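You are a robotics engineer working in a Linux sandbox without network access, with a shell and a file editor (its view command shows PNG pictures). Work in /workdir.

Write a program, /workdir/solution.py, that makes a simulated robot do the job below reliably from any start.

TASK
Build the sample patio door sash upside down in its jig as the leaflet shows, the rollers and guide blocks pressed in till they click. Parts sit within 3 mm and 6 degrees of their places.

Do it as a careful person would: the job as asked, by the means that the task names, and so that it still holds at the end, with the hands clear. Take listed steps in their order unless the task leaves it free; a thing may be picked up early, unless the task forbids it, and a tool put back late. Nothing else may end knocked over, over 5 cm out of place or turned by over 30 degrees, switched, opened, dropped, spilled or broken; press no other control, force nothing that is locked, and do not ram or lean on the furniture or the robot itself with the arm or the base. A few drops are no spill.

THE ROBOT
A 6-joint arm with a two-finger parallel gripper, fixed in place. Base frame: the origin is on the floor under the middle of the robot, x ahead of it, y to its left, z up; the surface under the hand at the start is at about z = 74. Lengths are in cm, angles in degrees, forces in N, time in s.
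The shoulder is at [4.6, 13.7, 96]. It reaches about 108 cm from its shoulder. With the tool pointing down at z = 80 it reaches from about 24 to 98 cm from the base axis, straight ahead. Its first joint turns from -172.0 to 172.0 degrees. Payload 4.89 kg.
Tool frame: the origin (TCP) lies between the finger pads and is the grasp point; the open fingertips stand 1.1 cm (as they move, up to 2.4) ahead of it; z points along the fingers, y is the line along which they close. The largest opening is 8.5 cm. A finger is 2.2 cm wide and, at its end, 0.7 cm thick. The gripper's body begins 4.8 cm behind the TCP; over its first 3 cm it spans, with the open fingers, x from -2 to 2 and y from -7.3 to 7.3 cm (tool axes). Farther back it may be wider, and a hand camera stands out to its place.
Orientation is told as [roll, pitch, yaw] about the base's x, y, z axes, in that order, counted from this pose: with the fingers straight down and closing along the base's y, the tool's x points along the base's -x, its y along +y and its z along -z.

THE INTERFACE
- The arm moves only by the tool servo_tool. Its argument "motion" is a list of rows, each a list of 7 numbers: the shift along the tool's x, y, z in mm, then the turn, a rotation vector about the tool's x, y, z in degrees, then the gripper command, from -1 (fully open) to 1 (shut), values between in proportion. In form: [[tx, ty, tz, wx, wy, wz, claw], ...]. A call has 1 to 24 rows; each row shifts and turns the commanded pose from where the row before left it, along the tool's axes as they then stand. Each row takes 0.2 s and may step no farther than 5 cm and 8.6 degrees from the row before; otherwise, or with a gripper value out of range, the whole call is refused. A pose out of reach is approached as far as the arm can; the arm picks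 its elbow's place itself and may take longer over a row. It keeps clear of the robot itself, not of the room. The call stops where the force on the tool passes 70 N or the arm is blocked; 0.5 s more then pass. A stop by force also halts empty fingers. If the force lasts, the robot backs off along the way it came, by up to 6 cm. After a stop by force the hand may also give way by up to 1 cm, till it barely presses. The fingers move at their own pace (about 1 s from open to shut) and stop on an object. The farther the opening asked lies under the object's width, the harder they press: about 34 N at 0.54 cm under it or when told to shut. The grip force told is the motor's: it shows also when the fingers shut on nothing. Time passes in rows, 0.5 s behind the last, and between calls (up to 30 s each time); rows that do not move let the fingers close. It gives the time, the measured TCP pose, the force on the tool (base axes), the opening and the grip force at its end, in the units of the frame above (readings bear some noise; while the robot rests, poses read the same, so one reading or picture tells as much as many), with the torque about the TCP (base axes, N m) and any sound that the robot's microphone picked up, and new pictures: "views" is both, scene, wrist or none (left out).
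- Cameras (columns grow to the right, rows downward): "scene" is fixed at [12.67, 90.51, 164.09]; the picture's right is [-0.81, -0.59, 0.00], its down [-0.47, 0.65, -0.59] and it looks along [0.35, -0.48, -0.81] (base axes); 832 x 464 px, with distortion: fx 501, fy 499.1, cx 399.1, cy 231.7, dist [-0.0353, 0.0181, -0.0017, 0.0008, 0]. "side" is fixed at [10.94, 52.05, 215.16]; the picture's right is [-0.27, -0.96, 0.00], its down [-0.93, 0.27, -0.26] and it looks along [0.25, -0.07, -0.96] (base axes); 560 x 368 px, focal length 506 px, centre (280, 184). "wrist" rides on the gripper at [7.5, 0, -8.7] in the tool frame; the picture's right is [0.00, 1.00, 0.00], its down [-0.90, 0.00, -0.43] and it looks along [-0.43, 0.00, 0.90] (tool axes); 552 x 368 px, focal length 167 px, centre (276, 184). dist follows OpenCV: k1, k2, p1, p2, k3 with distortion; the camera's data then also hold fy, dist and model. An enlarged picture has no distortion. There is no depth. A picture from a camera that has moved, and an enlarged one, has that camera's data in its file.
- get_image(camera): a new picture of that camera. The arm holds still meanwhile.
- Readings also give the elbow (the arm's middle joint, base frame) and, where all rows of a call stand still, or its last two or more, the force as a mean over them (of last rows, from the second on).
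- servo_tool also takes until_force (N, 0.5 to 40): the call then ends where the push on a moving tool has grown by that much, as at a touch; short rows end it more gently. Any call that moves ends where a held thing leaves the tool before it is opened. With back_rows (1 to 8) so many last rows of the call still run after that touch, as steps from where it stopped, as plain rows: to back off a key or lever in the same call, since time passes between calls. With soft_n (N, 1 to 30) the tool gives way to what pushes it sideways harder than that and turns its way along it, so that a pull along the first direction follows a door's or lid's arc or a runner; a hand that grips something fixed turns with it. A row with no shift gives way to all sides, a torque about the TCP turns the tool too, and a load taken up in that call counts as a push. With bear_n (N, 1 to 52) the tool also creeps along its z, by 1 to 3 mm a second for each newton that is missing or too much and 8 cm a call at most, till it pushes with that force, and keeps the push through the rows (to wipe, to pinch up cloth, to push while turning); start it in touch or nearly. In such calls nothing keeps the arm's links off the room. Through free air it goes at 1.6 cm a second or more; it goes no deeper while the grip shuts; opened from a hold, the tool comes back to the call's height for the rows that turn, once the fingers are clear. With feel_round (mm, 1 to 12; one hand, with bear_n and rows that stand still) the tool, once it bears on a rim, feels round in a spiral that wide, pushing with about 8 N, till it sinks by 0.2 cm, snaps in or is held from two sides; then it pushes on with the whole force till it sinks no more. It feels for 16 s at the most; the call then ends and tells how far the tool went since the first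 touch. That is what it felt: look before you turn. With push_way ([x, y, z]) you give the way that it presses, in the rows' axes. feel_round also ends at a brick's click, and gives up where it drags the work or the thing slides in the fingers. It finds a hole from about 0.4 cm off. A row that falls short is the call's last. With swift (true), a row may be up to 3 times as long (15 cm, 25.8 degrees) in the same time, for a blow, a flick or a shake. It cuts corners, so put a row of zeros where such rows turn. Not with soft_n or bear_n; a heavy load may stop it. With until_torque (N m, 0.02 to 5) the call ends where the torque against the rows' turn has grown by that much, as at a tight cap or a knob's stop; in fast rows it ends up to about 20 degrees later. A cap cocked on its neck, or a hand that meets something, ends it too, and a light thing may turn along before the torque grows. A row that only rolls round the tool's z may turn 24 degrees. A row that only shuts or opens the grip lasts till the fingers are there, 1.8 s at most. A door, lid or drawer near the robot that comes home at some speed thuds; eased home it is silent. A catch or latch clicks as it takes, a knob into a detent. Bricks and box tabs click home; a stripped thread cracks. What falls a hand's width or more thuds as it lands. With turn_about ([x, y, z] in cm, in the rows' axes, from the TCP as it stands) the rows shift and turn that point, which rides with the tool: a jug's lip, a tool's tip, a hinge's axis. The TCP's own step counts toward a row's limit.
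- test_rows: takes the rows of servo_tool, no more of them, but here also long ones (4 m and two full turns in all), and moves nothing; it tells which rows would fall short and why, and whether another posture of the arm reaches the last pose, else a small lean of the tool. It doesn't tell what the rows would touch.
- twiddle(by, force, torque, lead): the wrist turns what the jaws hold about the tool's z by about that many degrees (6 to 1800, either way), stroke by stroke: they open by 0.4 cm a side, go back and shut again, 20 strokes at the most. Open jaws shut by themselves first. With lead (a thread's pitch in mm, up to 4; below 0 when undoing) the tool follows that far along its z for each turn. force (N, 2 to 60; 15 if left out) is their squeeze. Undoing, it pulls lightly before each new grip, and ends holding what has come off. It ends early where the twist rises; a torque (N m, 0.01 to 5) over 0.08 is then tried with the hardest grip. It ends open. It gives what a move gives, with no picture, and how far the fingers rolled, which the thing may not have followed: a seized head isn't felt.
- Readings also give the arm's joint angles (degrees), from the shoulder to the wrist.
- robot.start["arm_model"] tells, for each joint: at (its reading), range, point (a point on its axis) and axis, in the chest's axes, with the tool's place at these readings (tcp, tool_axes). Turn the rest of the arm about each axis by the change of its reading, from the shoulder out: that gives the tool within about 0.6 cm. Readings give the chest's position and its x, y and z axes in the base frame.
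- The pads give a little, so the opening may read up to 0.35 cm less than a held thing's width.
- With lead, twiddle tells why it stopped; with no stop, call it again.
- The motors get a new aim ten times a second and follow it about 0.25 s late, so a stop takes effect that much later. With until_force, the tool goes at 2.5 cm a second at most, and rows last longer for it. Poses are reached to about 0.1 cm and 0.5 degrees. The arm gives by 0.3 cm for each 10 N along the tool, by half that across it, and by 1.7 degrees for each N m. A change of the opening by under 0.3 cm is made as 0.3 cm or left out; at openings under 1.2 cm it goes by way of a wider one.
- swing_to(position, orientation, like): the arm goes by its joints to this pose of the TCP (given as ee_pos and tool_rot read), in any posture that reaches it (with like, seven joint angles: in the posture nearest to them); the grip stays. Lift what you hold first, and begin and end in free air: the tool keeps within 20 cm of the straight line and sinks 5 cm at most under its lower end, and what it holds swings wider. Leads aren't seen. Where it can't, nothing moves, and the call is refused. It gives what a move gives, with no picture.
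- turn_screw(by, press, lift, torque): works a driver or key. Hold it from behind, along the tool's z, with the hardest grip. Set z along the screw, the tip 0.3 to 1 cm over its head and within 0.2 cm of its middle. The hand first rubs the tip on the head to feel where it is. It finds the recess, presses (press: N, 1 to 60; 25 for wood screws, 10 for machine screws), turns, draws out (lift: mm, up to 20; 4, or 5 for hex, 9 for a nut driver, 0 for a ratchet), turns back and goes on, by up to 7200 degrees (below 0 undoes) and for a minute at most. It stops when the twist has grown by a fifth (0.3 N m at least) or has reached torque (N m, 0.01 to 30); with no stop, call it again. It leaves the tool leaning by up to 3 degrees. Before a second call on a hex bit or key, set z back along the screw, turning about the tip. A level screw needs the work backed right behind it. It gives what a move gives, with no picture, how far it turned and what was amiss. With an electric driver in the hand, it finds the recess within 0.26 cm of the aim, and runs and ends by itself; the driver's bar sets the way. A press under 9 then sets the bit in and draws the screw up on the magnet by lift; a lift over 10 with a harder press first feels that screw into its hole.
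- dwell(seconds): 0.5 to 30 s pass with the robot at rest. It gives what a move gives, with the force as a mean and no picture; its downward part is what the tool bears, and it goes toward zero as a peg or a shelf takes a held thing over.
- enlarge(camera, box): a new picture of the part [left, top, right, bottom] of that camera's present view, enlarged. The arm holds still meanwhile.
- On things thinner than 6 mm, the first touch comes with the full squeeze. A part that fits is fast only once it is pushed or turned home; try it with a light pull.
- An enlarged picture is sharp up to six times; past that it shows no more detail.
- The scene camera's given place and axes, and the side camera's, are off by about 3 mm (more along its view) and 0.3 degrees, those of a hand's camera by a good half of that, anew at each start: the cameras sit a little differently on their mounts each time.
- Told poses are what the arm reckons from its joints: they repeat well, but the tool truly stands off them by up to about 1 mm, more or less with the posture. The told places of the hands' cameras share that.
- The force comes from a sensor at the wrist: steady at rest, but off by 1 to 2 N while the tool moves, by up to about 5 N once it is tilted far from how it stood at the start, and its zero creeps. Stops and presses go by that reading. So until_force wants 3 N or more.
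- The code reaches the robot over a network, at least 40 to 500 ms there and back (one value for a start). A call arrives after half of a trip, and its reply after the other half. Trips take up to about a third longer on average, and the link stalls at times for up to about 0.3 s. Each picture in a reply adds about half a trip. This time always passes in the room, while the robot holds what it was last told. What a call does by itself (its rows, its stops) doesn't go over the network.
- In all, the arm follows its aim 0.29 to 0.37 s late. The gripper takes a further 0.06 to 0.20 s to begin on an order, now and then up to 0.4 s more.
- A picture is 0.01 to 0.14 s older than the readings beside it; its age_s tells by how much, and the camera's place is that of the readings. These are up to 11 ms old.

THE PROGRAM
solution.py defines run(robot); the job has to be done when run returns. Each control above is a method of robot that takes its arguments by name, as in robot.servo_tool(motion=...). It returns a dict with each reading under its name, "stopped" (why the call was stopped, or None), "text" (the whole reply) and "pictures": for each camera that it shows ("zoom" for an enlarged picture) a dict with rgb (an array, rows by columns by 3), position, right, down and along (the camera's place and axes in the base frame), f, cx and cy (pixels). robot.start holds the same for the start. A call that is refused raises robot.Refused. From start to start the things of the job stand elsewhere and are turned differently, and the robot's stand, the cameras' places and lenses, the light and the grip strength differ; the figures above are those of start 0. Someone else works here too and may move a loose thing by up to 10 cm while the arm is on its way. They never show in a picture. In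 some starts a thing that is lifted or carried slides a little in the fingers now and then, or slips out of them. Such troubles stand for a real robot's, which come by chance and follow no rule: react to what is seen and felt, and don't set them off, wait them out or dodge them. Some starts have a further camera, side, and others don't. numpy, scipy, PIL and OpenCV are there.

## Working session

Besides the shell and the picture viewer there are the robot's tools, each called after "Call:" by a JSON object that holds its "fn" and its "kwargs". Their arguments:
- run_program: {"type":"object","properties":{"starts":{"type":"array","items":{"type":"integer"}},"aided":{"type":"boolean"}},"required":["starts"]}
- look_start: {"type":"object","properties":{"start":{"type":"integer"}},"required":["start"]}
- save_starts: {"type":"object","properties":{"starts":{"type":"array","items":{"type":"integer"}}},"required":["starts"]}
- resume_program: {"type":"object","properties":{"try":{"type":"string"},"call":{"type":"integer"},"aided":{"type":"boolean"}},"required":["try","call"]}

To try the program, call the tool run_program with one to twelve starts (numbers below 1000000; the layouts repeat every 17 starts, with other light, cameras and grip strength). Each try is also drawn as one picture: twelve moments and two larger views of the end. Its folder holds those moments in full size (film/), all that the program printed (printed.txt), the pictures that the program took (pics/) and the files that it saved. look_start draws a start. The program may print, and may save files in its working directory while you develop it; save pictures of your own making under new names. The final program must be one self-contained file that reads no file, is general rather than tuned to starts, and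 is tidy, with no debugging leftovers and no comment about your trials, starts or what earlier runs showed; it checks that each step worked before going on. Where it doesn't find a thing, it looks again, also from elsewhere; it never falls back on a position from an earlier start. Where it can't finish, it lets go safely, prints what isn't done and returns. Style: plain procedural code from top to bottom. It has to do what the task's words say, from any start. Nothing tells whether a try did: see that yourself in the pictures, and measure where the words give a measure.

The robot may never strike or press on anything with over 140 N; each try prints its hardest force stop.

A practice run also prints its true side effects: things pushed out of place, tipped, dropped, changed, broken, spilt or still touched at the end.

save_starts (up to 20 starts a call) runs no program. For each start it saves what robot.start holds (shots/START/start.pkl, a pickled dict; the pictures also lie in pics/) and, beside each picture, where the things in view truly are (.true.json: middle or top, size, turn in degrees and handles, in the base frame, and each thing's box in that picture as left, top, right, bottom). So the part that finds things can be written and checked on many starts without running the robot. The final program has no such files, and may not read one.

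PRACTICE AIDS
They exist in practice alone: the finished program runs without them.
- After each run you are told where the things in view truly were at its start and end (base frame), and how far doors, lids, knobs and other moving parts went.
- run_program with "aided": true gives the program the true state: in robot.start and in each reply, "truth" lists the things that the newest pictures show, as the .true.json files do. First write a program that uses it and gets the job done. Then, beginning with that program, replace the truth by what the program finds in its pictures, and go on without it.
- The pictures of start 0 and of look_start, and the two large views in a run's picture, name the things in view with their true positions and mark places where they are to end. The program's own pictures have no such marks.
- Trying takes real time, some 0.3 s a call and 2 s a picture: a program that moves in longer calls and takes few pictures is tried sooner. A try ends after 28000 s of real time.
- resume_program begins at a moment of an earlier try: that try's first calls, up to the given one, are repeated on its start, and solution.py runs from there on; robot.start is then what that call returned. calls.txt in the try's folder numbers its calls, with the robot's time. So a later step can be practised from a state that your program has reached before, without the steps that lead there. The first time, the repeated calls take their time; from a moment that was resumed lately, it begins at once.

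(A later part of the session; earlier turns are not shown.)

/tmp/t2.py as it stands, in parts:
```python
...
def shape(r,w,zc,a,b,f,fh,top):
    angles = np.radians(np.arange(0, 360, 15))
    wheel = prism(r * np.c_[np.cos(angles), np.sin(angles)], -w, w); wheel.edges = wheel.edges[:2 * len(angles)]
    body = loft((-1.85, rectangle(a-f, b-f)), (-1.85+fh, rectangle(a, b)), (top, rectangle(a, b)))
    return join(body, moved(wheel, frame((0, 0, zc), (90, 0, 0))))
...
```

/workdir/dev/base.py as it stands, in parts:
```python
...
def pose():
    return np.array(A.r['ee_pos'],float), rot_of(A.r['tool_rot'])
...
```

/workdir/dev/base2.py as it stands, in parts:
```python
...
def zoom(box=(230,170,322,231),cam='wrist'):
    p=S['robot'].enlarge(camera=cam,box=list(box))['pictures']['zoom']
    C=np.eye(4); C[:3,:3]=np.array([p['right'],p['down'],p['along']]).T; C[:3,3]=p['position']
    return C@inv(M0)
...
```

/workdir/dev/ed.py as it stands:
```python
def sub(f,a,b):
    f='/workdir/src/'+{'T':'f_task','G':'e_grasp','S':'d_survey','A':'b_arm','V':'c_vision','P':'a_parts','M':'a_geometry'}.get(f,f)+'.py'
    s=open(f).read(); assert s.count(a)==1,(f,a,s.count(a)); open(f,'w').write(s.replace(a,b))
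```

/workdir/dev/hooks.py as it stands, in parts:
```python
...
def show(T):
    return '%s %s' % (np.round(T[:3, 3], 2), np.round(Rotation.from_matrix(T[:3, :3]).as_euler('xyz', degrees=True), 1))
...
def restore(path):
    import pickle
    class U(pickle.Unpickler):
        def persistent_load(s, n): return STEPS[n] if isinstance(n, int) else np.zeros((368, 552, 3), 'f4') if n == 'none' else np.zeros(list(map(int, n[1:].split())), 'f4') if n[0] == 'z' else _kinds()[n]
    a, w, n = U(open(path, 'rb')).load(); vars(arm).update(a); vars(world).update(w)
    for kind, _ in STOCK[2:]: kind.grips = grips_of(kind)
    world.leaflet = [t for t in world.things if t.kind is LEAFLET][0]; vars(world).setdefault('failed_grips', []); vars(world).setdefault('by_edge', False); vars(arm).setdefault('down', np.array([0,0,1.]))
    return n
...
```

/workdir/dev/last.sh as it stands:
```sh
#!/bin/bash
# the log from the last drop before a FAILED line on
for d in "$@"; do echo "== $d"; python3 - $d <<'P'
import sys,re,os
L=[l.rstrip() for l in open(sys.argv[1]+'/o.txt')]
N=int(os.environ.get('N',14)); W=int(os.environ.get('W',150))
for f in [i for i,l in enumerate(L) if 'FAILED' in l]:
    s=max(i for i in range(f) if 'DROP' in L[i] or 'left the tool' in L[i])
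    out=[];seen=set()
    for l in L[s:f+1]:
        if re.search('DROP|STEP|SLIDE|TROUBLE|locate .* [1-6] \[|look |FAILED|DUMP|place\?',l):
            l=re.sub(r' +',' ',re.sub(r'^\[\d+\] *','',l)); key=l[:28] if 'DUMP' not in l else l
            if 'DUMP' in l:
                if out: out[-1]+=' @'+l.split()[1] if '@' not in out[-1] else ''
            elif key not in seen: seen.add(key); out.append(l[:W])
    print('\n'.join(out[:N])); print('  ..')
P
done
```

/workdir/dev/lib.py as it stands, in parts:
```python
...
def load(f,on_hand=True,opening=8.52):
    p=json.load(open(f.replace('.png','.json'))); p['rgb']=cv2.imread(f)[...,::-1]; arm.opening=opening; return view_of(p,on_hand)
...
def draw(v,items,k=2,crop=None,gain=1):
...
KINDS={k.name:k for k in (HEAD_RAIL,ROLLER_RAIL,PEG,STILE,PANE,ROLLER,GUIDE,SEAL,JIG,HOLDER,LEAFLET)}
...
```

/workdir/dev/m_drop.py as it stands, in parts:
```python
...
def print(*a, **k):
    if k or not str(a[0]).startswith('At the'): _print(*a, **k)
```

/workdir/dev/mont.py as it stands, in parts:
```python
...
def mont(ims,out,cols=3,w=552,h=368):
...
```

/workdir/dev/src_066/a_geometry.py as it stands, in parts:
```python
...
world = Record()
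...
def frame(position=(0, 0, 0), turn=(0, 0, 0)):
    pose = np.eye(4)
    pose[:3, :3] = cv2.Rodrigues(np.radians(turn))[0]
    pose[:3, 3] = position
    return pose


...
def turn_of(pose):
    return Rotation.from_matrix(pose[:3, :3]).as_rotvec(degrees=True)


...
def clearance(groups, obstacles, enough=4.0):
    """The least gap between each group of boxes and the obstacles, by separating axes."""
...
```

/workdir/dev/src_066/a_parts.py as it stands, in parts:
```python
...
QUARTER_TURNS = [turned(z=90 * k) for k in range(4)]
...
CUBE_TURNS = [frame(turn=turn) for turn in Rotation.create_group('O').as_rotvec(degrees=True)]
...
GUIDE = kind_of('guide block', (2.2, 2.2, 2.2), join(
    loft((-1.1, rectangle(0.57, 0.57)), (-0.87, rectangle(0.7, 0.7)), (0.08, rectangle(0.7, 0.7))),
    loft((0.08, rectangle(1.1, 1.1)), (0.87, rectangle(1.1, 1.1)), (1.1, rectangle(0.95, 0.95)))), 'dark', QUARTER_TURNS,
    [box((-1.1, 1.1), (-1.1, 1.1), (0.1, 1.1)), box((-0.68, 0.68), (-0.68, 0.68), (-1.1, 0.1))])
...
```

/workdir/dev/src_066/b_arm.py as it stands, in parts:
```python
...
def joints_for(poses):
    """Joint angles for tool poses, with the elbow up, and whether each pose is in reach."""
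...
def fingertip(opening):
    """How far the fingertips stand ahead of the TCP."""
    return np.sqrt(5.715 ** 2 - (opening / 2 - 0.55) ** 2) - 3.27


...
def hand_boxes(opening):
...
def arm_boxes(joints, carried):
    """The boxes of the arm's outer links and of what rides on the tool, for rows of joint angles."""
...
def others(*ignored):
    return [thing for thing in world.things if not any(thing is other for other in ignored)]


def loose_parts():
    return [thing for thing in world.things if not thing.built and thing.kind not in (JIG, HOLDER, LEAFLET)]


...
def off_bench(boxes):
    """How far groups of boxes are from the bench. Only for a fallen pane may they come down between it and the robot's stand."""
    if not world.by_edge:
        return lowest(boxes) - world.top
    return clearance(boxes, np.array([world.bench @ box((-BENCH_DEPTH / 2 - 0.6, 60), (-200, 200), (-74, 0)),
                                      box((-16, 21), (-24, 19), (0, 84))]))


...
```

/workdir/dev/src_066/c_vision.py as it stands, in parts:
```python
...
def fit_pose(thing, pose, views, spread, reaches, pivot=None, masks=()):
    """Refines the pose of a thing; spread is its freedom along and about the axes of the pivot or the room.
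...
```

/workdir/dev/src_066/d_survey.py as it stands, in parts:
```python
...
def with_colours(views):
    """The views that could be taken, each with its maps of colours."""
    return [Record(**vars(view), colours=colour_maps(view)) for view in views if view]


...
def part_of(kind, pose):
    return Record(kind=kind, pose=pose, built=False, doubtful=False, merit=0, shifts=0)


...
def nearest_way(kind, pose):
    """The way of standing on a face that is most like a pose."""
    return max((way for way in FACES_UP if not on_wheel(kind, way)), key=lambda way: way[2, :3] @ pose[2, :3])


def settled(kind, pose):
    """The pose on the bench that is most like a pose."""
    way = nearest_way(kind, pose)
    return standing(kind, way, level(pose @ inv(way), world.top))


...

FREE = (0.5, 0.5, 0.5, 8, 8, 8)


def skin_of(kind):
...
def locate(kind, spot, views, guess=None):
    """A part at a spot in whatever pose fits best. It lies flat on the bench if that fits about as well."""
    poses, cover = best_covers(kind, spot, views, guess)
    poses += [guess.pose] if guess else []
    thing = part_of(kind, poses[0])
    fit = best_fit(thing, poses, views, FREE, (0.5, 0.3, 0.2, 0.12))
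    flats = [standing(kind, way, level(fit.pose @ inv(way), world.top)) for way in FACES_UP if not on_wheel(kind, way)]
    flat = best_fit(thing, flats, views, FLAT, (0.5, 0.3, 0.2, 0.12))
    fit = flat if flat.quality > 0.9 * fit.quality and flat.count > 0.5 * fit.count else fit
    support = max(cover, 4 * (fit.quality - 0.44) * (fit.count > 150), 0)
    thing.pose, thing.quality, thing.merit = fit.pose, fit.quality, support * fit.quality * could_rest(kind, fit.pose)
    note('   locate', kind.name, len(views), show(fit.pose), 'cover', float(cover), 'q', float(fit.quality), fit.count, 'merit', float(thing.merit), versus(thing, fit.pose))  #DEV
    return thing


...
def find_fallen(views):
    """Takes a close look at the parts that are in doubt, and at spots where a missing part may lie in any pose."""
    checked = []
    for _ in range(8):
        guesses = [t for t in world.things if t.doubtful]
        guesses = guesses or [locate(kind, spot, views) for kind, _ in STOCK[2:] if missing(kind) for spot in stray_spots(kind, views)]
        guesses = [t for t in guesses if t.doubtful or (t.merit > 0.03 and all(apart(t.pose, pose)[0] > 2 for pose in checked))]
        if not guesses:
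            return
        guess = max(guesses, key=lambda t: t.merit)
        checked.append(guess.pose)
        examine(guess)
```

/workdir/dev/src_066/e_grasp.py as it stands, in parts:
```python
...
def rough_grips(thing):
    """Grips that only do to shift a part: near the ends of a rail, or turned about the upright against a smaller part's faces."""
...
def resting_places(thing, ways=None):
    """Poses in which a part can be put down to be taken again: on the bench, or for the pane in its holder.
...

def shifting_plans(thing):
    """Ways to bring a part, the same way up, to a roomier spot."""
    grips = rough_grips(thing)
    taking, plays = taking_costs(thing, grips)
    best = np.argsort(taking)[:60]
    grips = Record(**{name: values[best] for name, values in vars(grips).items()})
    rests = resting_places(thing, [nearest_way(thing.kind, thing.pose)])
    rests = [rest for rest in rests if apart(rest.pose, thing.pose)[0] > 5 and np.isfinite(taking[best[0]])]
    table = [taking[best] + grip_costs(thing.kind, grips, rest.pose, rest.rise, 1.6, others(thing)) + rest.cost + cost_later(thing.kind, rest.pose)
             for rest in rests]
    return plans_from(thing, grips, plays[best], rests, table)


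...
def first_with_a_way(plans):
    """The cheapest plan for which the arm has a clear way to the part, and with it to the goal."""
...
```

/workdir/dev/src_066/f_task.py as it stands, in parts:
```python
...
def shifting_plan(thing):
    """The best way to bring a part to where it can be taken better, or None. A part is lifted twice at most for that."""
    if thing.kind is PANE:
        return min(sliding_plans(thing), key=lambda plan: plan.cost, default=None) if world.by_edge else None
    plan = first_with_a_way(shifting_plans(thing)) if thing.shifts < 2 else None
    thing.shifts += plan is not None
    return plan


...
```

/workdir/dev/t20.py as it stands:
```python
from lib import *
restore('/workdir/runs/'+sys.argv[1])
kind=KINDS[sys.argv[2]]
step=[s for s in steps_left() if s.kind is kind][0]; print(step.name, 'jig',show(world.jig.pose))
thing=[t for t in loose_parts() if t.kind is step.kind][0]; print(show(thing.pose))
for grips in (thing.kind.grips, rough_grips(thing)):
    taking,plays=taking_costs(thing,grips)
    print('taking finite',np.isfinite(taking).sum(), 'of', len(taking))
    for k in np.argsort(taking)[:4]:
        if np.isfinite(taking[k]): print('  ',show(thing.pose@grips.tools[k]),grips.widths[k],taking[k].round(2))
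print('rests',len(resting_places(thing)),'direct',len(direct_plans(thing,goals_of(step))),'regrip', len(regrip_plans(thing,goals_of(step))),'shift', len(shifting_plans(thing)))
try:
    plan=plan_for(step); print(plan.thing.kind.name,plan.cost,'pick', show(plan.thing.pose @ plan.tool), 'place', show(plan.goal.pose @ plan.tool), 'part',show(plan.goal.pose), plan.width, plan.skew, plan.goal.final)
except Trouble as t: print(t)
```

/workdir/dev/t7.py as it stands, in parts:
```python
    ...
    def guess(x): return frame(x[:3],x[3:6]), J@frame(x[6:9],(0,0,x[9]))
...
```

```bash
cd /workdir; N=30 W=200 dev/last.sh runs/067_start14 2>/dev/null; grep -n "locate guide" runs/067_start14/o.txt | cut -c1-220 | head -30
```

```text
== runs/067_start14
DROP roller [47.62 8.03 77.24] [90. 0. 71.2]
TROUBLE the roller slipped out of the fingers @336
locate roller 5 [90.17 77. 76.44] [47.2 90. 0. ] cover -0.04 q 0.73 5 merit 0.00 ERR [32.87 64.1 1.74] yaw -47.2/3.0 tilt 90.0/90
in place? first roller [-0.04 -0.01 1.35] [-0.11 -0. -0. ] 0.28 86 ERR [ 6.22 19.07 20.49] yaw 90.3/3.0 tilt 0.1/90 @367
STEP first roller roller 13.10 pick [57.31 12.24 76.44] [180. -0. 92.6] place [61.76 31.97 95.64] [-0.3 90. 0. ] 5.00 0.00 True
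look roller [57.29 12.86 74.64] [90. 0. 2.8] [71. -1. -3.] 0.78 148 shift [0.02 0.16] ERR [-0.01 -0.04 -0.06] yaw 2.8/3.0 tilt 90.0/90 @396
TROUBLE no roller was found @396
in place? second roller [0.02 0.01 1.29] [ 0.07 -0.02 -0.01] 0.34 86 ERR [-0.09 10.89 1.23] yaw 90.3/90.0 tilt 0.1/0 @417
locate roller 5 [88.5 77.46 74.64] [ 90. 0. -140.4] cover -0.04 q 0.45 17 merit 0.00 ERR [ 24.9 45.36 -19.26] yaw -140.4/90.0 tilt 90.0/0 @469
locate roller 4 [80.64 73.54 76.44] [-13.7 90. 0. ] cover -0.05 q 0.96 7 merit 0.00 ERR [ 17.04 41.44 -17.46] yaw 13.7/90.0 tilt 90.0/0
locate roller 5 [88.15 77.87 75.43] [ 43.4 10.1 -79.7] cover -0.04 q 0.32 49 merit -0.00 ERR [ 24.55 45.77 -18.47] yaw -79.7/90.0 tilt 44.3/0 @550
FAILED second roller the second roller could not be brought to its place
  ..
DROP guide block [ 60.87 21.29 100.45] [ 0. -0. -179.6]
TROUBLE the guide block slipped out of the fingers @612
locate roller 5 [62.09 48.4 76.54] [-90.2 53.8 14.5] cover -0.09 q 0.22 204 merit 0.00 ERR [ -1.51 16.3 -17.36] yaw 14.5/90.0 tilt 89.9/0
locate guide block 5 [56.54 51.7 75.04] [-90. 0. 3.1] cover 1.08 q 0.30 335 merit 0.32 ERR [-0.06 0.2 0.04] yaw 3.1/3.0 tilt 90.0/68
locate roller 6 [64.18 29.75 77.48] [-162.9 -76.9 -93.3] cover -0.05 q 0.43 123 merit -0.00 ERR [ 0.58 -2.35 -16.42] yaw -93.3/90.0 tilt 77.5/0
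locate guide block 6 [63.86 30.69 76.08] [ 149.2 -20.9 -168.4] cover 0.19 q 0.61 70 merit 0.00 ERR [ 7.26 -20.81 1.08] yaw -168.4/3.0 tilt 36.6/68
locate roller 5 [89.62 77.9 74.64] [ 90. 0. -137.6] cover -0.04 q 0.46 18 merit 0.00 ERR [ 26.02 45.8 -19.26] yaw -137.6/90.0 tilt 90.0/0
locate guide block 5 [89.06 78.31 75.4 ] [-125.3 -11.5 107.9] cover -0.04 q 0.69 12 merit 0.00 ERR [32.46 26.81 0.4 ] yaw 107.9/3.0 tilt 55.6/68
in place? first guide block [0. 0.02 0.01] [ 0.01 0.01 -0.04] 0.18 60 ERR [-20.52 12.71 19.16] yaw 90.3/137.0 tilt 0.0/0 @668
STEP first guide block guide block 5.32 pick [83.73 15.22 77.59] [-180. 15. 136.1] place [63.04 27.58 97.39] [ 180. 15. -179.7] 2.20 0.00 True
look guide block [84.1 14.83 75.04] [ 0. 0. 137.1] [33. -7. -3. -1. -4. 1.] 0.65 95 shift [0.03 1. ] ERR [ 0. -0.07 -0.06] yaw 137.1/137.0 tilt 0.0/0 @694
TROUBLE no guide block was found @694
locate roller 5 [62.06 48.79 74.64] [-90. 0. 174.1] cover -0.07 q 0.30 108 merit -0.00 ERR [ -1.54 16.69 -19.26] yaw 174.1/90.0 tilt 90.0/0
locate guide block 5 [56.52 51.7 75.04] [-93.8 90. 0. ] cover 0.97 q 0.31 319 merit 0.30 ERR [-0.08 0.2 0.04] yaw 93.8/3.0 tilt 90.0/68
in place? second guide block [-0.01 0. 0.47] [-0.04 -0.02 0.02] 0.35 82 ERR [-0.11 19.75 0.41] yaw 90.3/180.0 tilt 0.0/0 @726
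locate roller 5 [60.7 49. 75.79] [ 0. 0. -55.3] cover -0.07 q 0.26 185 merit 0.00 ERR [ -2.9 16.9 -18.11] yaw -55.3/90.0 tilt 0.0/0
locate guide block 5 [56.55 51.44 74.71] [ 92.7 1.6 -175.4] cover 1.07 q 0.35 324 merit 0.38 ERR [-0.05 -0.06 -0.29] yaw -175.4/3.0 tilt 87.3/68
locate roller 6 [91.61 38.38 75.79] [ 0. 0. -138.3] cover -0.05 q 0.04 254 merit 0.00 ERR [ 28.01 6.28 -18.11] yaw -138.3/90.0 tilt 0.0/0
locate guide block 6 [91.04 35.69 75.04] [ 56.5 -90. 0. ] cover -0.07 q 0.04 249 merit 0.00 ERR [ 27.44 7.99 -19.26] yaw 56.5/180.0 tilt 90.0/0 @770
locate roller 5 [60.11 48.05 75.79] [ 0. 0. -99.4] cover -0.09 q 0.24 202 merit 0.00 ERR [ -3.49 15.95 -18.11] yaw -99.4/90.0 tilt 0.0/0
locate roller 5 [88.17 77.42 74.64] [ 90. 0. -124.4] cover -0.04 q 0.42 23 merit -0.00 ERR [ 24.57 45.32 -19.26] yaw -124.4/90.0 tilt 90.0/0
locate guide block 5 [88.08 77.67 75.87] [163.2 -38.4 51. ] cover -0.04 q 0.71 7 merit 0.00 ERR [31.48 26.17 0.87] yaw 51.0/3.0 tilt 41.4/68 @812
locate roller 5 [61.45 49.04 74.64] [ 90. 0. -14.7] cover -0.07 q 0.24 146 merit -0.00 ERR [ -2.15 16.94 -19.26] yaw -14.7/90.0 tilt 90.0/0
locate guide block 5 [56.51 51.68 75.04] [-85.7 -90. 0. ] cover 0.97 q 0.32 319 merit 0.31 ERR [-0.09 0.18 0.04] yaw -85.7/3.0 tilt 90.0/68
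locate roller 6 [64.29 45.04 76.44] [-94.7 -90. 0. ] cover -0.05 q 0.53 126 merit 0.00 ERR [ 0.69 12.94 -17.46] yaw 85.3/90.0 tilt 90.0/0
locate guide block 6 [64.83 44.26 75.04] [-128.1 -90. 0. ] cover 0.48 q 0.42 62 merit 0.00 ERR [ 8.23 -7.24 0.04] yaw -128.1/3.0 tilt 90.0/68
locate roller 6 [63.07 31.52 76.55] [-111.3 -84.1 23.5] cover -0.05 q 0.60 15 merit 0.00 ERR [ -0.53 -0.58 -17.35] yaw 23.5/90.0 tilt 87.9/0
locate guide block 6 [65.13 30.08 75.04] [180. 0. -87.6] cover 0.23 q 0.73 22 merit 0.00 ERR [ 1.53 2.38 -19.26] yaw -87.6/180.0 tilt 0.0/0 @870
locate roller 5 [61.85 49.61 74.64] [-90. 0. -22.7] cover -0.09 q 0.28 143 merit -0.00 ERR [ -1.75 17.51 -19.26] yaw -22.7/90.0 tilt 90.0/0 @902
locate guide block 5 [56.53 51.67 75.16] [ 94.9 1. -175.8] cover 0.97 q 0.35 329 merit 0.34 ERR [-0.07 0.17 0.16] yaw -175.8/3.0 tilt 85.1/68
  ..
772:[135]    locate guide block 5 [56.54 51.7  75.04] [-90.    0.    3.1] cover 1.08 q 0.30 335 merit 0.32 ERR [-0.06  0.2   0.04] yaw 3.1/3.0 tilt 90.0/68
776:[139]    locate guide block 8 [56.57 51.44 74.97] [-69.2  -1.8   2.7] cover 0.77 q 0.71 207 merit 0.78 ERR [-0.03 -0.06 -0.03] yaw 2.7/3.0 tilt 69.2/68
777:[140]    locate guide block 8 [64.85 43.13 75.04] [   0.     0.  -106.4] cover 0.14 q 0.42 33 merit 0.00 ERR [ 8.25 -8.37  0.04] yaw -106.4/3.0 tilt 0.0/68
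778:[141]    locate guide block 8 [65.68 31.73 76.35] [ -13.6  -56.5 -165.7] cover 0.11 q 0.31 112 merit 0.03 ERR [  9.08 -19.77   1.35] yaw -165.7/3.0 tilt 57.6/68
788:[143]    locate guide block 6 [63.86 30.69 76.08] [ 149.2  -20.9 -168.4] cover 0.19 q 0.61 70 merit 0.00 ERR [  7.26 -20.81   1.08] yaw -168.4/3.0 tilt 36.6/68
792:[146]    locate guide block 8 [56.57 51.44 74.97] [-69.2  -1.8   2.7] cover 0.77 q 0.71 207 merit 0.78 ERR [-0.03 -0.06 -0.03] yaw 2.7/3.0 tilt 69.2/68
793:[147]    locate guide block 8 [64.85 43.13 75.04] [   0.     0.  -106.4] cover 0.14 q 0.42 33 merit 0.00 ERR [ 8.25 -8.37  0.04] yaw -106.4/3.0 tilt 0.0/68
794:[148]    locate guide block 8 [65.68 31.73 76.35] [ -13.6  -56.5 -165.7] cover 0.11 q 0.31 112 merit 0.03 ERR [  9.08 -19.77   1.35] yaw -165.7/3.0 tilt 57.6/68
801:[150]    locate guide block 5 [89.06 78.31 75.4 ] [-125.3  -11.5  107.9] cover -0.04 q 0.69 12 merit 0.00 ERR [32.46 26.81  0.4 ] yaw 107.9/3.0 tilt 55.6/68
805:[154]    locate guide block 8 [56.57 51.44 74.97] [-69.2  -1.8   2.7] cover 0.77 q 0.71 207 merit 0.78 ERR [-0.03 -0.06 -0.03] yaw 2.7/3.0 tilt 69.2/68
806:[155]    locate guide block 8 [64.85 43.13 75.04] [   0.     0.  -106.4] cover 0.14 q 0.42 33 merit 0.00 ERR [ 8.25 -8.37  0.04] yaw -106.4/3.0 tilt 0.0/68
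807:[156]    locate guide block 8 [65.68 31.73 76.35] [ -13.6  -56.5 -165.7] cover 0.11 q 0.31 112 merit 0.03 ERR [  9.08 -19.77   1.35] yaw -165.7/3.0 tilt 57.6/68
883:[166]    locate guide block 5 [56.52 51.7  75.04] [-93.8  90.    0. ] cover 0.97 q 0.31 319 merit 0.30 ERR [-0.08  0.2   0.04] yaw 93.8/3.0 tilt 90.0/68
887:[169]    locate guide block 8 [56.57 51.45 74.95] [  5.4 -69.3 -92.9] cover 0.74 q 0.71 203 merit 0.75 ERR [-0.03 -0.05 -0.05] yaw -92.9/3.0 tilt 69.4/68
888:[171]    locate guide block 8 [65.07 43.79 75.04] [ 0.   0.  -6.3] cover 0.16 q 0.46 36 merit 0.00 ERR [ 8.47 -7.71  0.04] yaw -6.3/3.0 tilt 0.0/68
889:[172]    locate guide block 8 [65.37 31.54 74.92] [ 61.   55.8 -20.8] cover 0.12 q 0.32 52 merit 0.00 ERR [  1.77   3.84 -19.38] yaw -20.8/180.0 tilt 74.2/0
929:[181]    locate guide block 5 [56.55 51.44 74.71] [  92.7    1.6 -175.4] cover 1.07 q 0.35 324 merit 0.38 ERR [-0.05 -0.06 -0.29] yaw -175.4/3.0 tilt 87.3/68
933:[184]    locate guide block 8 [56.57 51.45 74.96] [-68.7  -0.1   3.5] cover 0.72 q 0.73 204 merit 0.83 ERR [-0.03 -0.05 -0.04] yaw 3.5/3.0 tilt 68.7/68
934:[186]    locate guide block 8 [65.15 44.16 75.04] [-128.9   90.     0. ] cover 0.16 q 0.49 26 merit 0.00 ERR [ 8.55 -7.34  0.04] yaw 128.9/3.0 tilt 90.0/68
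935:[186]    locate guide block 8 [88.78 35.92 75.04] [-0.   0.  49.8] cover 0.18 q 0.23 40 merit 0.04 ERR [ 25.18   8.22 -19.26] yaw 49.8/180.0 tilt 0.0/0
943:[189]    locate guide block 6 [91.04 35.69 75.04] [ 56.5 -90.    0. ] cover -0.07 q 0.04 249 merit 0.00 ERR [ 27.44   7.99 -19.26] yaw 56.5/180.0 tilt 90.0/0
947:[192]    locate guide block 8 [56.57 51.45 74.96] [-68.7  -0.1   3.5] cover 0.72 q 0.73 204 merit 0.83 ERR [-0.03 -0.05 -0.04] yaw 3.5/3.0 tilt 68.7/68
948:[193]    locate guide block 8 [65.15 44.16 75.04] [-128.9   90.     0. ] cover 0.16 q 0.49 26 merit 0.00 ERR [ 8.55 -7.34  0.04] yaw 128.9/3.0 tilt 90.0/68
949:[194]    locate guide block 8 [88.78 35.92 75.04] [-0.   0.  49.8] cover 0.18 q 0.23 40 merit 0.04 ERR [ 25.18   8.22 -19.26] yaw 49.8/180.0 tilt 0.0/0
987:[203]    locate guide block 5 [56.52 51.68 75.04] [-86.6 -90.    0. ] cover 1.08 q 0.29 326 merit 0.31 ERR [-0.08  0.18  0.04] yaw -86.6/3.0 tilt 90.0/68
991:[207]    locate guide block 8 [56.56 51.44 74.92] [-68.9  -0.9   2.7] cover 0.83 q 0.72 197 merit 0.80 ERR [-0.04 -0.06 -0.08] yaw 2.7/3.0 tilt 68.9/68
992:[209]    locate guide block 8 [64.86 43.81 75.26] [ -30.    50.9 -103.3] cover 0.08 q 0.48 29 merit 0.00 ERR [ 8.26 -7.69  0.26] yaw -103.3/3.0 tilt 56.8/68
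993:[210]    locate guide block 8 [61.77 42.9  75.35] [ 10.5  -4.9 -81.9] cover 0.09 q 0.32 79 merit 0.03 ERR [ 5.17 -8.6   0.35] yaw -81.9/3.0 tilt 11.6/68
1000:[211]    locate guide block 5 [88.08 77.67 75.87] [163.2 -38.4  51. ] cover -0.04 q 0.71 7 merit 0.00 ERR [31.48 26.17  0.87] yaw 51.0/3.0 tilt 41.4/68
1004:[215]    locate guide block 8 [56.56 51.44 74.92] [-68.9  -0.9   2.7] cover 0.83 q 0.72 197 merit 0.80 ERR [-0.04 -0.06 -0.08] yaw 2.7/3.0 tilt 68.9/68
```

```bash
cd /workdir; sed -n 755,776p runs/067_start14/o.txt | cut -c1-200; sed -n 612,645p runs/067_start14/calls.txt | cut -c1-100; ls runs/067_start14/pics | tail -20; ls runs/067_start14/pics | wc -l
```

```text
[131]    cand guide block [58.63 84.34 75.04] [ 0.   0.  26.8] 0.35 0.05 0
[131]    cand guide block [71.65 87.95 75.04] [94.5 90.   0. ] 0.32 0.04 0
[131]    cand roller [66.41 81.25 75.79] [  0.    0.  154.2] 0.32 0.04 1
[131]    cand roller [71.2  -8.98 76.44] [83. 90.  0.] 0.32 0.04 1
[133]    cand roller [55.51 80.69 75.79] [0.  0.  9.9] 0.31 0.05 1
[133]    cand roller [63.41 80.82 75.79] [ 0.   0.  15.1] 0.29 0.04 1
[133]    cand roller [63.56 81.41 74.64] [ 90.    0.  163.1] 0.35 0.06 1
[133]    cand roller [ 73.05 -10.2   76.44] [86.3 90.   0. ] 0.46 0.06 1
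[133]    cand roller [66.41 81.25 75.79] [  0.    0.  154.2] 0.32 0.04 1
[133]    cand roller [71.2  -8.98 76.44] [83. 90.  0.] 0.32 0.04 1
[133]   servo 9  [0.13 0.43] t1239.2 [63.96, 51.62, 99.36] [0.1, -0.4, -0.2] F[-0.6, 0.7, -1.3] w0.0  
[133]   servo 8  [0.19 0.43] t1242.1 [70.31, 48.99, 96.39] [6.6, 15.5, 1.1] F[-0.1, 1.1, -1.1] w0.0  
[133]   servo 13  [0.17 0.26] t1246.0 [61.72, 57.71, 91.57] [-30.3, -4.6, 1.3] F[-1.8, 0.9, 0.8] w0.0  
[133]   servo 2 {'until_force': 12} [0.15 0.3 ] t1248.7 [62.77, 58.88, 87.79] [-30.3, -4.7, 1.4] F[-0.8, 0.5, 0.2] w0.0  
[133]   servo 10  [0.1  0.21] t1251.9 [53.87, 51.62, 91.85] [-0.1, -35.2, 0.2] F[0.0, 1.4, -0.6] w0.0  
[133]   servo 10  [0.13 0.34] t1255.3 [56.57, 35.51, 93.86] [42.5, -17.4, -6.5] F[0.5, 2.2, -1.3] w0.0  
[134]    locate roller 5 [62.09 48.4  76.54] [-90.2  53.8  14.5] cover -0.09 q 0.22 204 merit 0.00 ERR [ -1.51  16.3  -17.36] yaw 14.5/90.0 tilt 89.9/0
[135]    locate guide block 5 [56.54 51.7  75.04] [-90.    0.    3.1] cover 1.08 q 0.30 335 merit 0.32 ERR [-0.06  0.2   0.04] yaw 3.1/3.0 tilt 90.0/68
[136]    locate roller 8 [87.07 77.34 76.86] [-109.4  -31.6 -147.7] cover 0.06 q 0.45 47 merit 0.00 ERR [ 23.47  45.24 -17.04] yaw -147.7/90.0 tilt 73.6/0
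[137]    locate roller 8 [85.63 75.18 78.19] [-117.3  -28.1 -131.5] cover 0.04 q 0.54 36 merit 0.00 ERR [ 22.03  43.08 -15.71] yaw -131.5/90.0 tilt 66.2/0
[137]    locate roller 8 [88.95 76.69 75.46] [122.6  20.6  63.3] cover 0.06 q 0.56 33 merit 0.03 ERR [ 25.35  44.59 -18.44] yaw 63.3/90.0 tilt 59.7/0
[139]    locate guide block 8 [56.57 51.44 74.97] [-69.2  -1.8   2.7] cover 0.77 q 0.71 207 merit 0.78 ERR [-0.03 -0.06 -0.03] yaw 2.7/3.0 tilt 69.2/68
612 1208.3 s servo_tool
613 1209.6 s servo_tool
614 1211.9 s servo_tool
615 1212.1 s enlarge
616 1214.7 s servo_tool
617 1215.0 s enlarge
618 1217.5 s servo_tool
619 1217.8 s enlarge
620 1220.4 s servo_tool
621 1220.6 s enlarge
622 1223.0 s servo_tool
623 1223.2 s enlarge
624 1225.7 s servo_tool
625 1225.9 s enlarge
626 1228.0 s servo_tool
627 1228.3 s enlarge
628 1230.4 s servo_tool
629 1230.7 s enlarge
630 1239.2 s servo_tool
631 1239.5 s enlarge
632 1242.1 s servo_tool
633 1242.3 s enlarge
634 1246.0 s servo_tool
635 1248.7 s servo_tool
636 1249.0 s enlarge
637 1251.9 s servo_tool
638 1252.2 s enlarge
639 1255.3 s servo_tool
640 1255.6 s enlarge
641 1267.0 s servo_tool
642 1267.3 s enlarge
643 1269.3 s servo_tool
644 1269.6 s enlarge
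645 1272.4 s servo_tool
978_zoom.json
978_zoom.png
980_zoom.json
980_zoom.png
983_zoom.json
983_zoom.png
985_zoom.json
985_zoom.png
987_zoom.json
987_zoom.png
990_zoom.json
990_zoom.png
992_zoom.json
992_zoom.png
994_zoom.json
994_zoom.png
996_zoom.json
996_zoom.png
998_zoom.json
998_zoom.png
784
```

```bash
cd /workdir/dev; cat > t25.py <<'E'
from lib import *
restore('/workdir/runs/067_start14/s_612.pkl')
d='/workdir/runs/067_start14/pics/'
views=with_colours([load(d+'%03d_zoom.png'%n,opening=0) for n in (631,633,636,638,640)])
world.things=[t for t in world.things]
print([(t.kind.name,show(t.pose)) for t in loose_parts()])
true=frame([56.57,51.44,74.97]); true[:3,:3]=Rotation.from_euler('xyz',[-69.2,-1.8,2.7],degrees=True).as_matrix()
g=part_of(GUIDE,true)
f=fit_pose(g,true,views,FREE,(0.5,0.3,0.2,0.12)); print(show(f.pose),f.quality,f.evidence)
t=locate(GUIDE,true[:3,3],views,g)
g.pose=settled(GUIDE,true)
t=locate(GUIDE,true[:3,3],views,g)
cv2.imwrite('/workdir/dev/_a.png',mont([draw(v,[(GUIDE.shape,f.pose)],2,60) for v in views],3))
E
python3 t25.py; cat mont.py
```

```text
import cv2,numpy as np,sys
def mont(ims,out,cols=3,w=552,h=368):
    T=[]
    for i in ims:
        if isinstance(i,str): i=cv2.imread(i)
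        s=min(w/i.shape[1],h/i.shape[0])
        if abs(s-1)>1e-6: i=cv2.resize(i,None,fx=s,fy=s,interpolation=cv2.INTER_AREA if s<1 else cv2.INTER_CUBIC)
        c=np.zeros((h,w,3),np.uint8); c[:min(h,i.shape[0]),:min(w,i.shape[1])]=i[:h,:w]; T.append(c)
    while len(T)%cols: T.append(T[0]*0)
    cv2.imwrite(out,np.vstack([np.hstack(T[k:k+cols]) for k in range(0,len(T),cols)]))
if __name__=='__main__':
    mont(sys.argv[3:],sys.argv[1],int(sys.argv[2]))Traceback (most recent call last):
  File "/workdir/dev/t25.py", line 4, in <module>
    views=with_colours([load(d+'%03d_zoom.png'%n,opening=0) for n in (631,633,636,638,640)])
                        ~~~~^^^^^^^^^^^^^^^^^^^^^^^^^^^^^^^
  File "/workdir/dev/lib.py", line 8, in load
    p=json.load(open(f.replace('.png','.json'))); p['rgb']=cv2.imread(f)[...,::-1]; arm.opening=opening; return view_of(p,on_hand)
                ~~~~^^^^^^^^^^^^^^^^^^^^^^^^^^^
FileNotFoundError: [Errno 2] No such file or directory: '/workdir/runs/067_start14/pics/636_zoom.json'
```

```bash
cd /workdir/dev; ls ../runs/067_start14/pics | grep -E "^6[2-4].*png" | tr '\n' ' '
```

```text
621_zoom.png 624_zoom.png 626_zoom.png 629_zoom.png 631_zoom.png 633_zoom.png 635_zoom.png 637_zoom.png 639_zoom.png 641_zoom.png 643_zoom.png 645_zoom.png 647_zoom.png 649_zoom.png 
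```

```bash
cd /workdir/dev; python3 - <<'E'
import json,glob
for f in sorted(glob.glob('/workdir/runs/067_start14/pics/*zoom.json')):
    n=int(f.split('/')[-1][:-10])
    if 595<n<660:
        j=json.load(open(f)); print(n,[round(v,1) for v in j['position']],round(j['f']))
E
```

```text
596 [66.2, 67.2, 110.2] 502
598 [64.7, 66.7, 104.2] 501
600 [71.4, 48.7, 113.2] 502
602 [45.4, 34.0, 107.6] 292
604 [45.4, 52.0, 107.6] 292
607 [38.7, 72.5, 115.8] 292
609 [56.8, 62.1, 115.9] 292
611 [64.4, 50.2, 116.0] 292
613 [41.2, 58.0, 115.8] 292
615 [41.3, 34.1, 115.8] 292
617 [69.5, 30.7, 116.0] 292
619 [69.4, 7.7, 116.0] 292
621 [41.4, 10.0, 115.8] 292
624 [45.4, 33.9, 107.6] 292
626 [45.4, 52.1, 107.7] 292
629 [35.0, 76.4, 115.8] 292
631 [53.5, 65.5, 115.9] 292
633 [60.8, 53.8, 115.9] 292
635 [37.2, 62.0, 115.8] 292
637 [37.3, 38.0, 115.8] 292
639 [68.3, 36.1, 116.0] 292
641 [68.3, 12.1, 116.0] 292
643 [37.4, 13.9, 115.8] 292
645 [68.1, 59.3, 112.1] 501
647 [71.2, 53.3, 113.8] 501
649 [65.7, 67.1, 107.6] 501
651 [64.1, 66.6, 101.6] 501
653 [70.9, 48.5, 113.7] 502
659 [49.6, 7.2, 90.0] 501
```

```bash
cd /workdir/dev; python3 - <<'E'
import json,glob
import numpy as np
for f in sorted(glob.glob('/workdir/runs/067_start14/pics/*zoom.json')):
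    n=int(f.split('/')[-1][:-10])
    j=json.load(open(f))
    if 500<n<620 and j['f']>400: print(n,[round(v,1) for v in j['position']],round(j['f']), end=' | ')
E
```

```text
508 [68.2, 58.4, 111.8] 501 | 510 [71.3, 52.5, 113.5] 501 | 512 [65.8, 66.2, 107.4] 502 | 514 [64.3, 65.7, 101.5] 501 | 516 [71.0, 47.7, 113.4] 502 | 583 [66.8, 60.8, 109.4] 501 | 585 [70.4, 54.2, 114.2] 502 | 587 [64.1, 68.9, 102.1] 501 | 590 [62.1, 68.8, 96.1] 501 | 592 [68.6, 59.4, 111.5] 502 | 594 [71.7, 53.5, 113.3] 502 | 596 [66.2, 67.2, 110.2] 502 | 598 [64.7, 66.7, 104.2] 501 | 600 [71.4, 48.7, 113.2] 502 | 
```

```bash
cd /workdir/dev; python3 - <<'E'
import json,glob
import numpy as np
for f in sorted(glob.glob('/workdir/runs/067_start14/pics/*zoom.json')):
    n=int(f.split('/')[-1][:-10])
    j=json.load(open(f))
    if np.linalg.norm(np.array(j['position'])-[56.5,51.6,105])<3: print(n,[round(v,1) for v in j['position']],round(j['f']), end=' | ')
E
wc -l ../runs/067_start14/calls.txt; grep DUMP ../runs/067_start14/o.txt | tail -12
```

```text
1044 [56.4, 51.7, 108.0] 501 | 1100 [56.5, 51.5, 107.9] 502 | 772 [56.5, 51.7, 107.9] 502 | 805 [56.6, 51.5, 108.0] 501 | 850 [56.5, 51.6, 107.9] 502 | 893 [56.5, 51.7, 108.0] 501 | 952 [56.5, 51.4, 107.9] 502 | 985 [56.6, 51.7, 107.9] 501 | 1077 ../runs/067_start14/calls.txt
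[218] DUMP 812 second guide block
[218] DUMP 812 second guide block upset
[247] DUMP 870 second guide block
[247] DUMP 870 second guide block upset
[260] DUMP 902 second guide block
[260] DUMP 902 second guide block upset
[287] DUMP 960 second guide block
[287] DUMP 960 second guide block upset
[301] DUMP 992 second guide block
[301] DUMP 992 second guide block upset
[321] DUMP 1051 dust seal
[323] DUMP 1076 dust seal built
```

```bash
cd /workdir/dev; ls ../runs/067_start14/pics | grep -E "^7[78].*png" | tr '\n' ' '; sed -i 's/for n in (631,633,636,638,640)/for n in (772,774,777,779,781)/; s#^cv2.imwrite.*#mont([draw(v,[(GUIDE.shape,f.pose)],2,60) for v in views],"/workdir/dev/_a.png",3,400,300)#' t25.py; python3 t25.py
```

```text
770_zoom.png 772_zoom.png 774_zoom.png 777_zoom.png 779_zoom.png 781_zoom.png 783_zoom.png 785_zoom.png 788_zoom.png [('guide block', '[84.12 14.83 75.04] [  0.   0. 136.]'), ('dust seal', '[75.22  5.67 75.14] [  0.   0. 114.]')]
[56.53 51.47 74.93] [-67.5  -0.1   3.4] 0.6706337283423448 117.86152561286568
   locate guide block 5 [56.53 51.47 74.93] [-67.5  -0.    3.4] cover 1.01 q 0.67 318 merit 0.68 ERR [-0.07 -0.03 -0.07] yaw 3.4/3.0 tilt 67.5/68
   locate guide block 5 [56.53 51.47 74.93] [-67.6  -0.1   3.4] cover 1.01 q 0.67 318 merit 0.68 ERR [-0.07 -0.03 -0.07] yaw 3.4/3.0 tilt 67.6/68
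```

```bash
cd /workdir; python3 - <<'E'
exec(open('/workdir/dev/ed.py').read())
sub('S','''    poses += [guess.pose] if guess else []
''','''    poses += [guess.pose] if guess else []
    if kind is GUIDE and guess:
        poses += [settled(kind, guess.pose) @ inv(nearest_way(kind, guess.pose)) @ turn @ ON_STEM for turn in QUARTER_TURNS]
''')
sub('S','''FREE = (0.5, 0.5, 0.5, 8, 8, 8)
''','''FREE = (0.5, 0.5, 0.5, 8, 8, 8)
ON_STEM = frame((0, 0, -0.15), (68, 0, 0))
''')
sub('S','''        checked.append(guess.pose)
''','''        checked += [] if guess.doubtful else [guess.pose]
''')
sub('G','''def shifting_plans(thing):
    """Ways to bring a part, the same way up, to a roomier spot."""''','''def shifting_plans(thing, way):
    """Ways to bring a part to a roomier spot, where it is set down in a way."""''')
sub('G','resting_places(thing, [nearest_way(thing.kind, thing.pose)])','resting_places(thing, [way])')
sub('T','''    plan = first_with_a_way(shifting_plans(thing)) if thing.shifts < 2 else None
    thing.shifts += plan is not None
    return plan
''','''    ways = [nearest_way(thing.kind, thing.pose)] + [frame(turn=turn_of(thing.pose))] * (thing.kind.half.max() < 3)
    for way in ways if thing.shifts < 2 else ():
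        plan = first_with_a_way(shifting_plans(thing, way))
        if plan:
            thing.shifts += 1
            return plan
    return None
''')
E
cd dev; cat >> t25.py <<'E'
for turn in CUBE_TURNS[::3]:
    g.pose=frame((0,0.25,0))@settled(GUIDE,true)@turn
    locate(GUIDE,true[:3,3],views,g)
E
python3 t25.py; sed -i 's/len(shifting_plans(thing))/len(shifting_plans(thing,nearest_way(thing.kind,thing.pose))),len(shifting_plans(thing,frame(turn=turn_of(thing.pose))))/' t20.py; N=12 W=200 ./last.sh ../runs/067_start41 2>/dev/null; ls ../runs/067_start41/*.pkl | tail -12
```

```text
[('guide block', '[84.12 14.83 75.04] [  0.   0. 136.]'), ('dust seal', '[75.22  5.67 75.14] [  0.   0. 114.]')]
[56.53 51.47 74.93] [-67.5  -0.1   3.4] 0.6706337283423448 117.86152561286568
   locate guide block 5 [56.53 51.47 74.93] [  67.5    0.  -176.6] cover 1.01 q 0.67 318 merit 0.68 ERR [-0.07 -0.03 -0.07] yaw -176.6/3.0 tilt 67.5/68
   locate guide block 5 [56.53 51.47 74.93] [  67.5    0.  -176.6] cover 1.01 q 0.67 318 merit 0.68 ERR [-0.07 -0.03 -0.07] yaw -176.6/3.0 tilt 67.5/68
   locate guide block 5 [56.53 51.47 74.93] [  67.5    0.  -176.6] cover 1.01 q 0.67 318 merit 0.68 ERR [-0.07 -0.03 -0.07] yaw -176.6/3.0 tilt 67.5/68
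   locate guide block 5 [56.53 51.47 74.93] [  67.5    0.  -176.6] cover 1.01 q 0.67 318 merit 0.68 ERR [-0.07 -0.03 -0.07] yaw -176.6/3.0 tilt 67.5/68
   locate guide block 5 [56.53 51.47 74.93] [  67.5    0.  -176.6] cover 1.01 q 0.67 318 merit 0.68 ERR [-0.07 -0.03 -0.07] yaw -176.6/3.0 tilt 67.5/68
   locate guide block 5 [56.53 51.47 74.93] [  67.5    0.  -176.6] cover 1.01 q 0.67 318 merit 0.68 ERR [-0.07 -0.03 -0.07] yaw -176.6/3.0 tilt 67.5/68
   locate guide block 5 [56.53 51.47 74.93] [  67.5    0.  -176.6] cover 1.01 q 0.67 318 merit 0.68 ERR [-0.07 -0.03 -0.07] yaw -176.6/3.0 tilt 67.5/68
   locate guide block 5 [56.53 51.47 74.93] [  67.5    0.  -176.6] cover 1.01 q 0.67 318 merit 0.68 ERR [-0.07 -0.03 -0.07] yaw -176.6/3.0 tilt 67.5/68
   locate guide block 5 [56.53 51.47 74.93] [  67.5    0.  -176.6] cover 1.01 q 0.67 318 merit 0.68 ERR [-0.07 -0.03 -0.07] yaw -176.6/3.0 tilt 67.5/68
   locate guide block 5 [56.53 51.47 74.93] [  67.5    0.  -176.6] cover 1.01 q 0.67 318 merit 0.68 ERR [-0.07 -0.03 -0.07] yaw -176.6/3.0 tilt 67.5/68
== ../runs/067_start41
DROP guide block [73.52 12.03 98.55] [ 0. 0. 48.7]
TROUBLE the guide block slipped out of the fingers @694
locate guide block 5 [87.34 21.33 74.92] [ 67.4 0.4 -96.1] cover 1.16 q 0.68 331 merit 0.78 ERR [-0.16 -0.07 -0.08] yaw -96.1/84.0 tilt 67.4/68 @721
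STEP first guide block guide block 17.23 pick [72.25 14.87 77.38] [180. -0. 163.6] place [63.42 22.64 97.18] [ 180. -0. -179.7] 2.20 0.00 True
look guide block [72.26 14.92 75.06] [ 0. 0. 72.9] [32. -8. -4. -4. 2. -2.] 0.64 93 shift [0.05 0.75] ERR [-0.14 -0.08 -0.04] yaw 72.9/163.0 tilt 0.0/0 @746
TROUBLE there is no way to take the second guide block @746
FAILED second guide block the second guide block could not be brought to its place
  ..
../runs/067_start41/s_763.pkl
../runs/067_start41/s_780.pkl
../runs/067_start41/s_797.pkl
../runs/067_start41/s_814.pkl
../runs/067_start41/s_831.pkl
../runs/067_start41/s_848.pkl
../runs/067_start41/s_865.pkl
../runs/067_start41/s_882.pkl
../runs/067_start41/s_896.pkl
../runs/067_start41/s_913.pkl
../runs/067_start41/s_933.pkl
../runs/067_start41/s_961.pkl
```

```bash
cd /workdir/dev; time python3 t20.py 067_start41/s_746.pkl "guide block"; ls ../runs/067_start16/*.pkl | tail -9; python3 t20.py 067_start16/s_707.pkl "roller"
```

```text
second guide block jig [63.39 32.43 73.96] [ 0.   0.  90.1]
[87.34 21.33 74.92] [ 67.4   0.4 -96.1]
taking finite 0 of 784
taking finite 5 of 4704
   [85.74 20.61 76.79] [ 179.5   37.4 -156.5] 3.5 10.67
   [85.38 20.45 76.4 ] [-179.3  -52.4   23.3] 3.5 10.72
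   [85.17 20.36 76.58] [-179.3  -52.4   23.3] 3.5 10.79
   [85.58 20.53 77.03] [ 179.5   37.4 -156.5] 3.5 11.09
rests 216 direct 0 regrip 0 shift 0 52
../runs/067_start16/s_792.pkl
../runs/067_start16/s_809.pkl
../runs/067_start16/s_835.pkl
../runs/067_start16/s_849.pkl
../runs/067_start16/s_881.pkl
../runs/067_start16/s_914.pkl
../runs/067_start16/s_944.pkl
../runs/067_start16/s_971.pkl
../runs/067_start16/s_985.pkl
second roller jig [63.55 37.55 73.99] [ 0.  0. 90.]
[68.67 31.31 75.32] [-66.1   0.2  88. ]
taking finite 0 of 2484
taking finite 0 of 14904
rests 180 direct 0 regrip 0 shift 0 0Traceback (most recent call last):
  File "/workdir/dev/t20.py", line 13, in <module>
    plan=plan_for(step); print(plan.thing.kind.name,plan.cost,'pick', show(plan.thing.pose @ plan.tool), 'place', show(plan.goal.pose @ plan.tool), 'part',show(plan.goal.pose), plan.width, plan.skew, plan.goal.final)
  File "/workdir/src/f_task.py", line 377, in plan_for
    best = best or shifting_plan(parts[k])
                   ~~~~~~~~~~~~~^^^^^^^^^^
  File "/workdir/src/f_task.py", line 350, in shifting_plan
    ways = [nearest_way(thing.kind, thing.pose)] + [frame(turn=turn_of(thing.pose))] * (thing.kind.half.max() < 3)
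                                                   ~~~~~~~~~~~~~~~~~~~~~~~~~~~~~~~~~~^~~~~~~~~~~~~~~~~~~~~~~~~~~~~
TypeError: can't multiply sequence by non-int of type 'numpy.bool'

real	0m5.043s
user	0m5.131s
sys	0m0.107s
Traceback (most recent call last):
  File "/workdir/dev/t20.py", line 13, in <module>
    plan=plan_for(step); print(plan.thing.kind.name,plan.cost,'pick', show(plan.thing.pose @ plan.tool), 'place', show(plan.goal.pose @ plan.tool), 'part',show(plan.goal.pose), plan.width, plan.skew, plan.goal.final)
  File "/workdir/src/f_task.py", line 377, in plan_for
    best = best or shifting_plan(parts[k])
                   ~~~~~~~~~~~~~^^^^^^^^^^
  File "/workdir/src/f_task.py", line 350, in shifting_plan
    ways = [nearest_way(thing.kind, thing.pose)] + [frame(turn=turn_of(thing.pose))] * (thing.kind.half.max() < 3)
                                                   ~~~~~~~~~~~~~~~~~~~~~~~~~~~~~~~~~~^~~~~~~~~~~~~~~~~~~~~~~~~~~~~
TypeError: can't multiply sequence by non-int of type 'numpy.bool'
```

```bash
cd /workdir; python3 - <<'E'
exec(open('/workdir/dev/ed.py').read())
sub('T','''    ways = [nearest_way(thing.kind, thing.pose)] + [frame(turn=turn_of(thing.pose))] * (thing.kind.half.max() < 3)
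    for way in ways if thing.shifts < 2 else ():
''','''    ways = [nearest_way(thing.kind, thing.pose), frame(turn=turn_of(thing.pose))][:2 if thing.kind.half.max() < 3 else 1]
    for way in ways if thing.shifts < 2 else ():
''')
E
cd dev; python3 t20.py 067_start41/s_746.pkl "guide block" | tail -1
cat > t26.py <<'E'
from lib import *
restore('/workdir/runs/'+sys.argv[1])
kind=KINDS[sys.argv[2]]
thing=[t for t in loose_parts() if t.kind is kind][0]; print(show(thing.pose), 'jig', show(world.jig.pose))
for t in loose_parts(): print('  loose',t.kind.name,show(t.pose))
g=rough_grips(thing); tools=thing.pose@g.tools
lean=np.degrees(np.arccos(np.clip(-tools[:,2,2],-1,1)))
tips=tools[:,2,3]+fingertip(g.widths)*tools[:,2,2]-1.1*np.abs(tools[:,2,0])
J,ok=joints_for(tools); ok&=(lean<93)&(tips>world.top+.1)&np.isfinite(g.costs)
idx=np.nonzero(ok)[0]; print(len(idx))
B=arm_boxes(J[idx],np.array([hand_boxes(min(w+1,8.52)) for w in g.widths[idx]]))
obs=[(t.kind.name,t.pose@t.kind.boxes) for t in others(thing)]+[('keep',world.keep_out)]
G=np.array([clearance(B,o,1.5) for n,o in obs]+[off_bench(B)]); names=[n for n,o in obs]+['bench']
for k in np.argsort(-G.min(0))[:12]:
    w=G[:,k].argmin()
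    m=[clearance(B[k][None,[i]],obs[w][1])[0] for i in range(B.shape[1])] if w<len(obs) else [0]
    print(show(tools[idx[k]]),g.widths[idx[k]],g.skews[idx[k]],names[w],G[w,k].round(2),'box',np.argmin(m))
E
python3 t26.py 067_start16/s_707.pkl roller
```

```text
guide block 19.530275348366537 pick [85.74 20.61 76.79] [ 179.5   37.4 -156.5] place [51.9   6.02 77.28] [179.5  37.4 143.5] part [53.32  5.   75.4 ] [  67.4    0.4 -156.1] 3.5 30 False
[68.67 31.31 75.32] [-66.1   0.2  88. ] jig [63.55 37.55 73.99] [ 0.  0. 90.]
  loose guide block [53.58  6.96 75.09] [0.  0.  0.2]
  loose dust seal [67.46  9.36 75.19] [  0.    0.  114.7]
  loose roller [68.67 31.31 75.32] [-66.1   0.2  88. ]
  loose guide block [77.88 18.03 75.03] [67.6  0.1 95.3]
3644
[69.49 31.07 77.24] [179.7  23.9 -17.1] 6.0 15 leaflet -0.23 box 4
[69.78 30.63 77.37] [179.7  23.9 -32.1] 6.0 30 leaflet -0.23 box 5
[69.37 31.1  76.97] [179.7  23.9 -17.1] 6.0 15 leaflet -0.25 box 3
[69.26 31.14 76.69] [179.7  23.9 -17.1] 6.0 15 leaflet -0.29 box 3
[69.67 30.69 77.1 ] [179.7  23.9 -32.1] 6.0 30 jig -0.32 box 12
[69.14 31.17 76.42] [179.7  23.9 -17.1] 6.0 15 leaflet -0.32 box 3
[68.85 31.26 77.21] [179.7  23.9 -17.1] 6.0 15 leaflet -0.33 box 3
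[69.45 31.08 76.28] [179.7  23.9 -17.1] 6.0 15 leaflet -0.35 box 4
[69.56 31.04 76.55] [179.7  23.9 -17.1] 6.0 15 leaflet -0.35 box 4
[69.68 31.01 76.82] [179.7  23.9 -17.1] 6.0 15 leaflet -0.35 box 4
[69.8  30.97 77.1 ] [179.7  23.9 -17.1] 6.0 15 leaflet -0.35 box 4
[69.91 30.94 77.37] [179.7  23.9 -17.1] 6.0 15 leaflet -0.35 box 4
```

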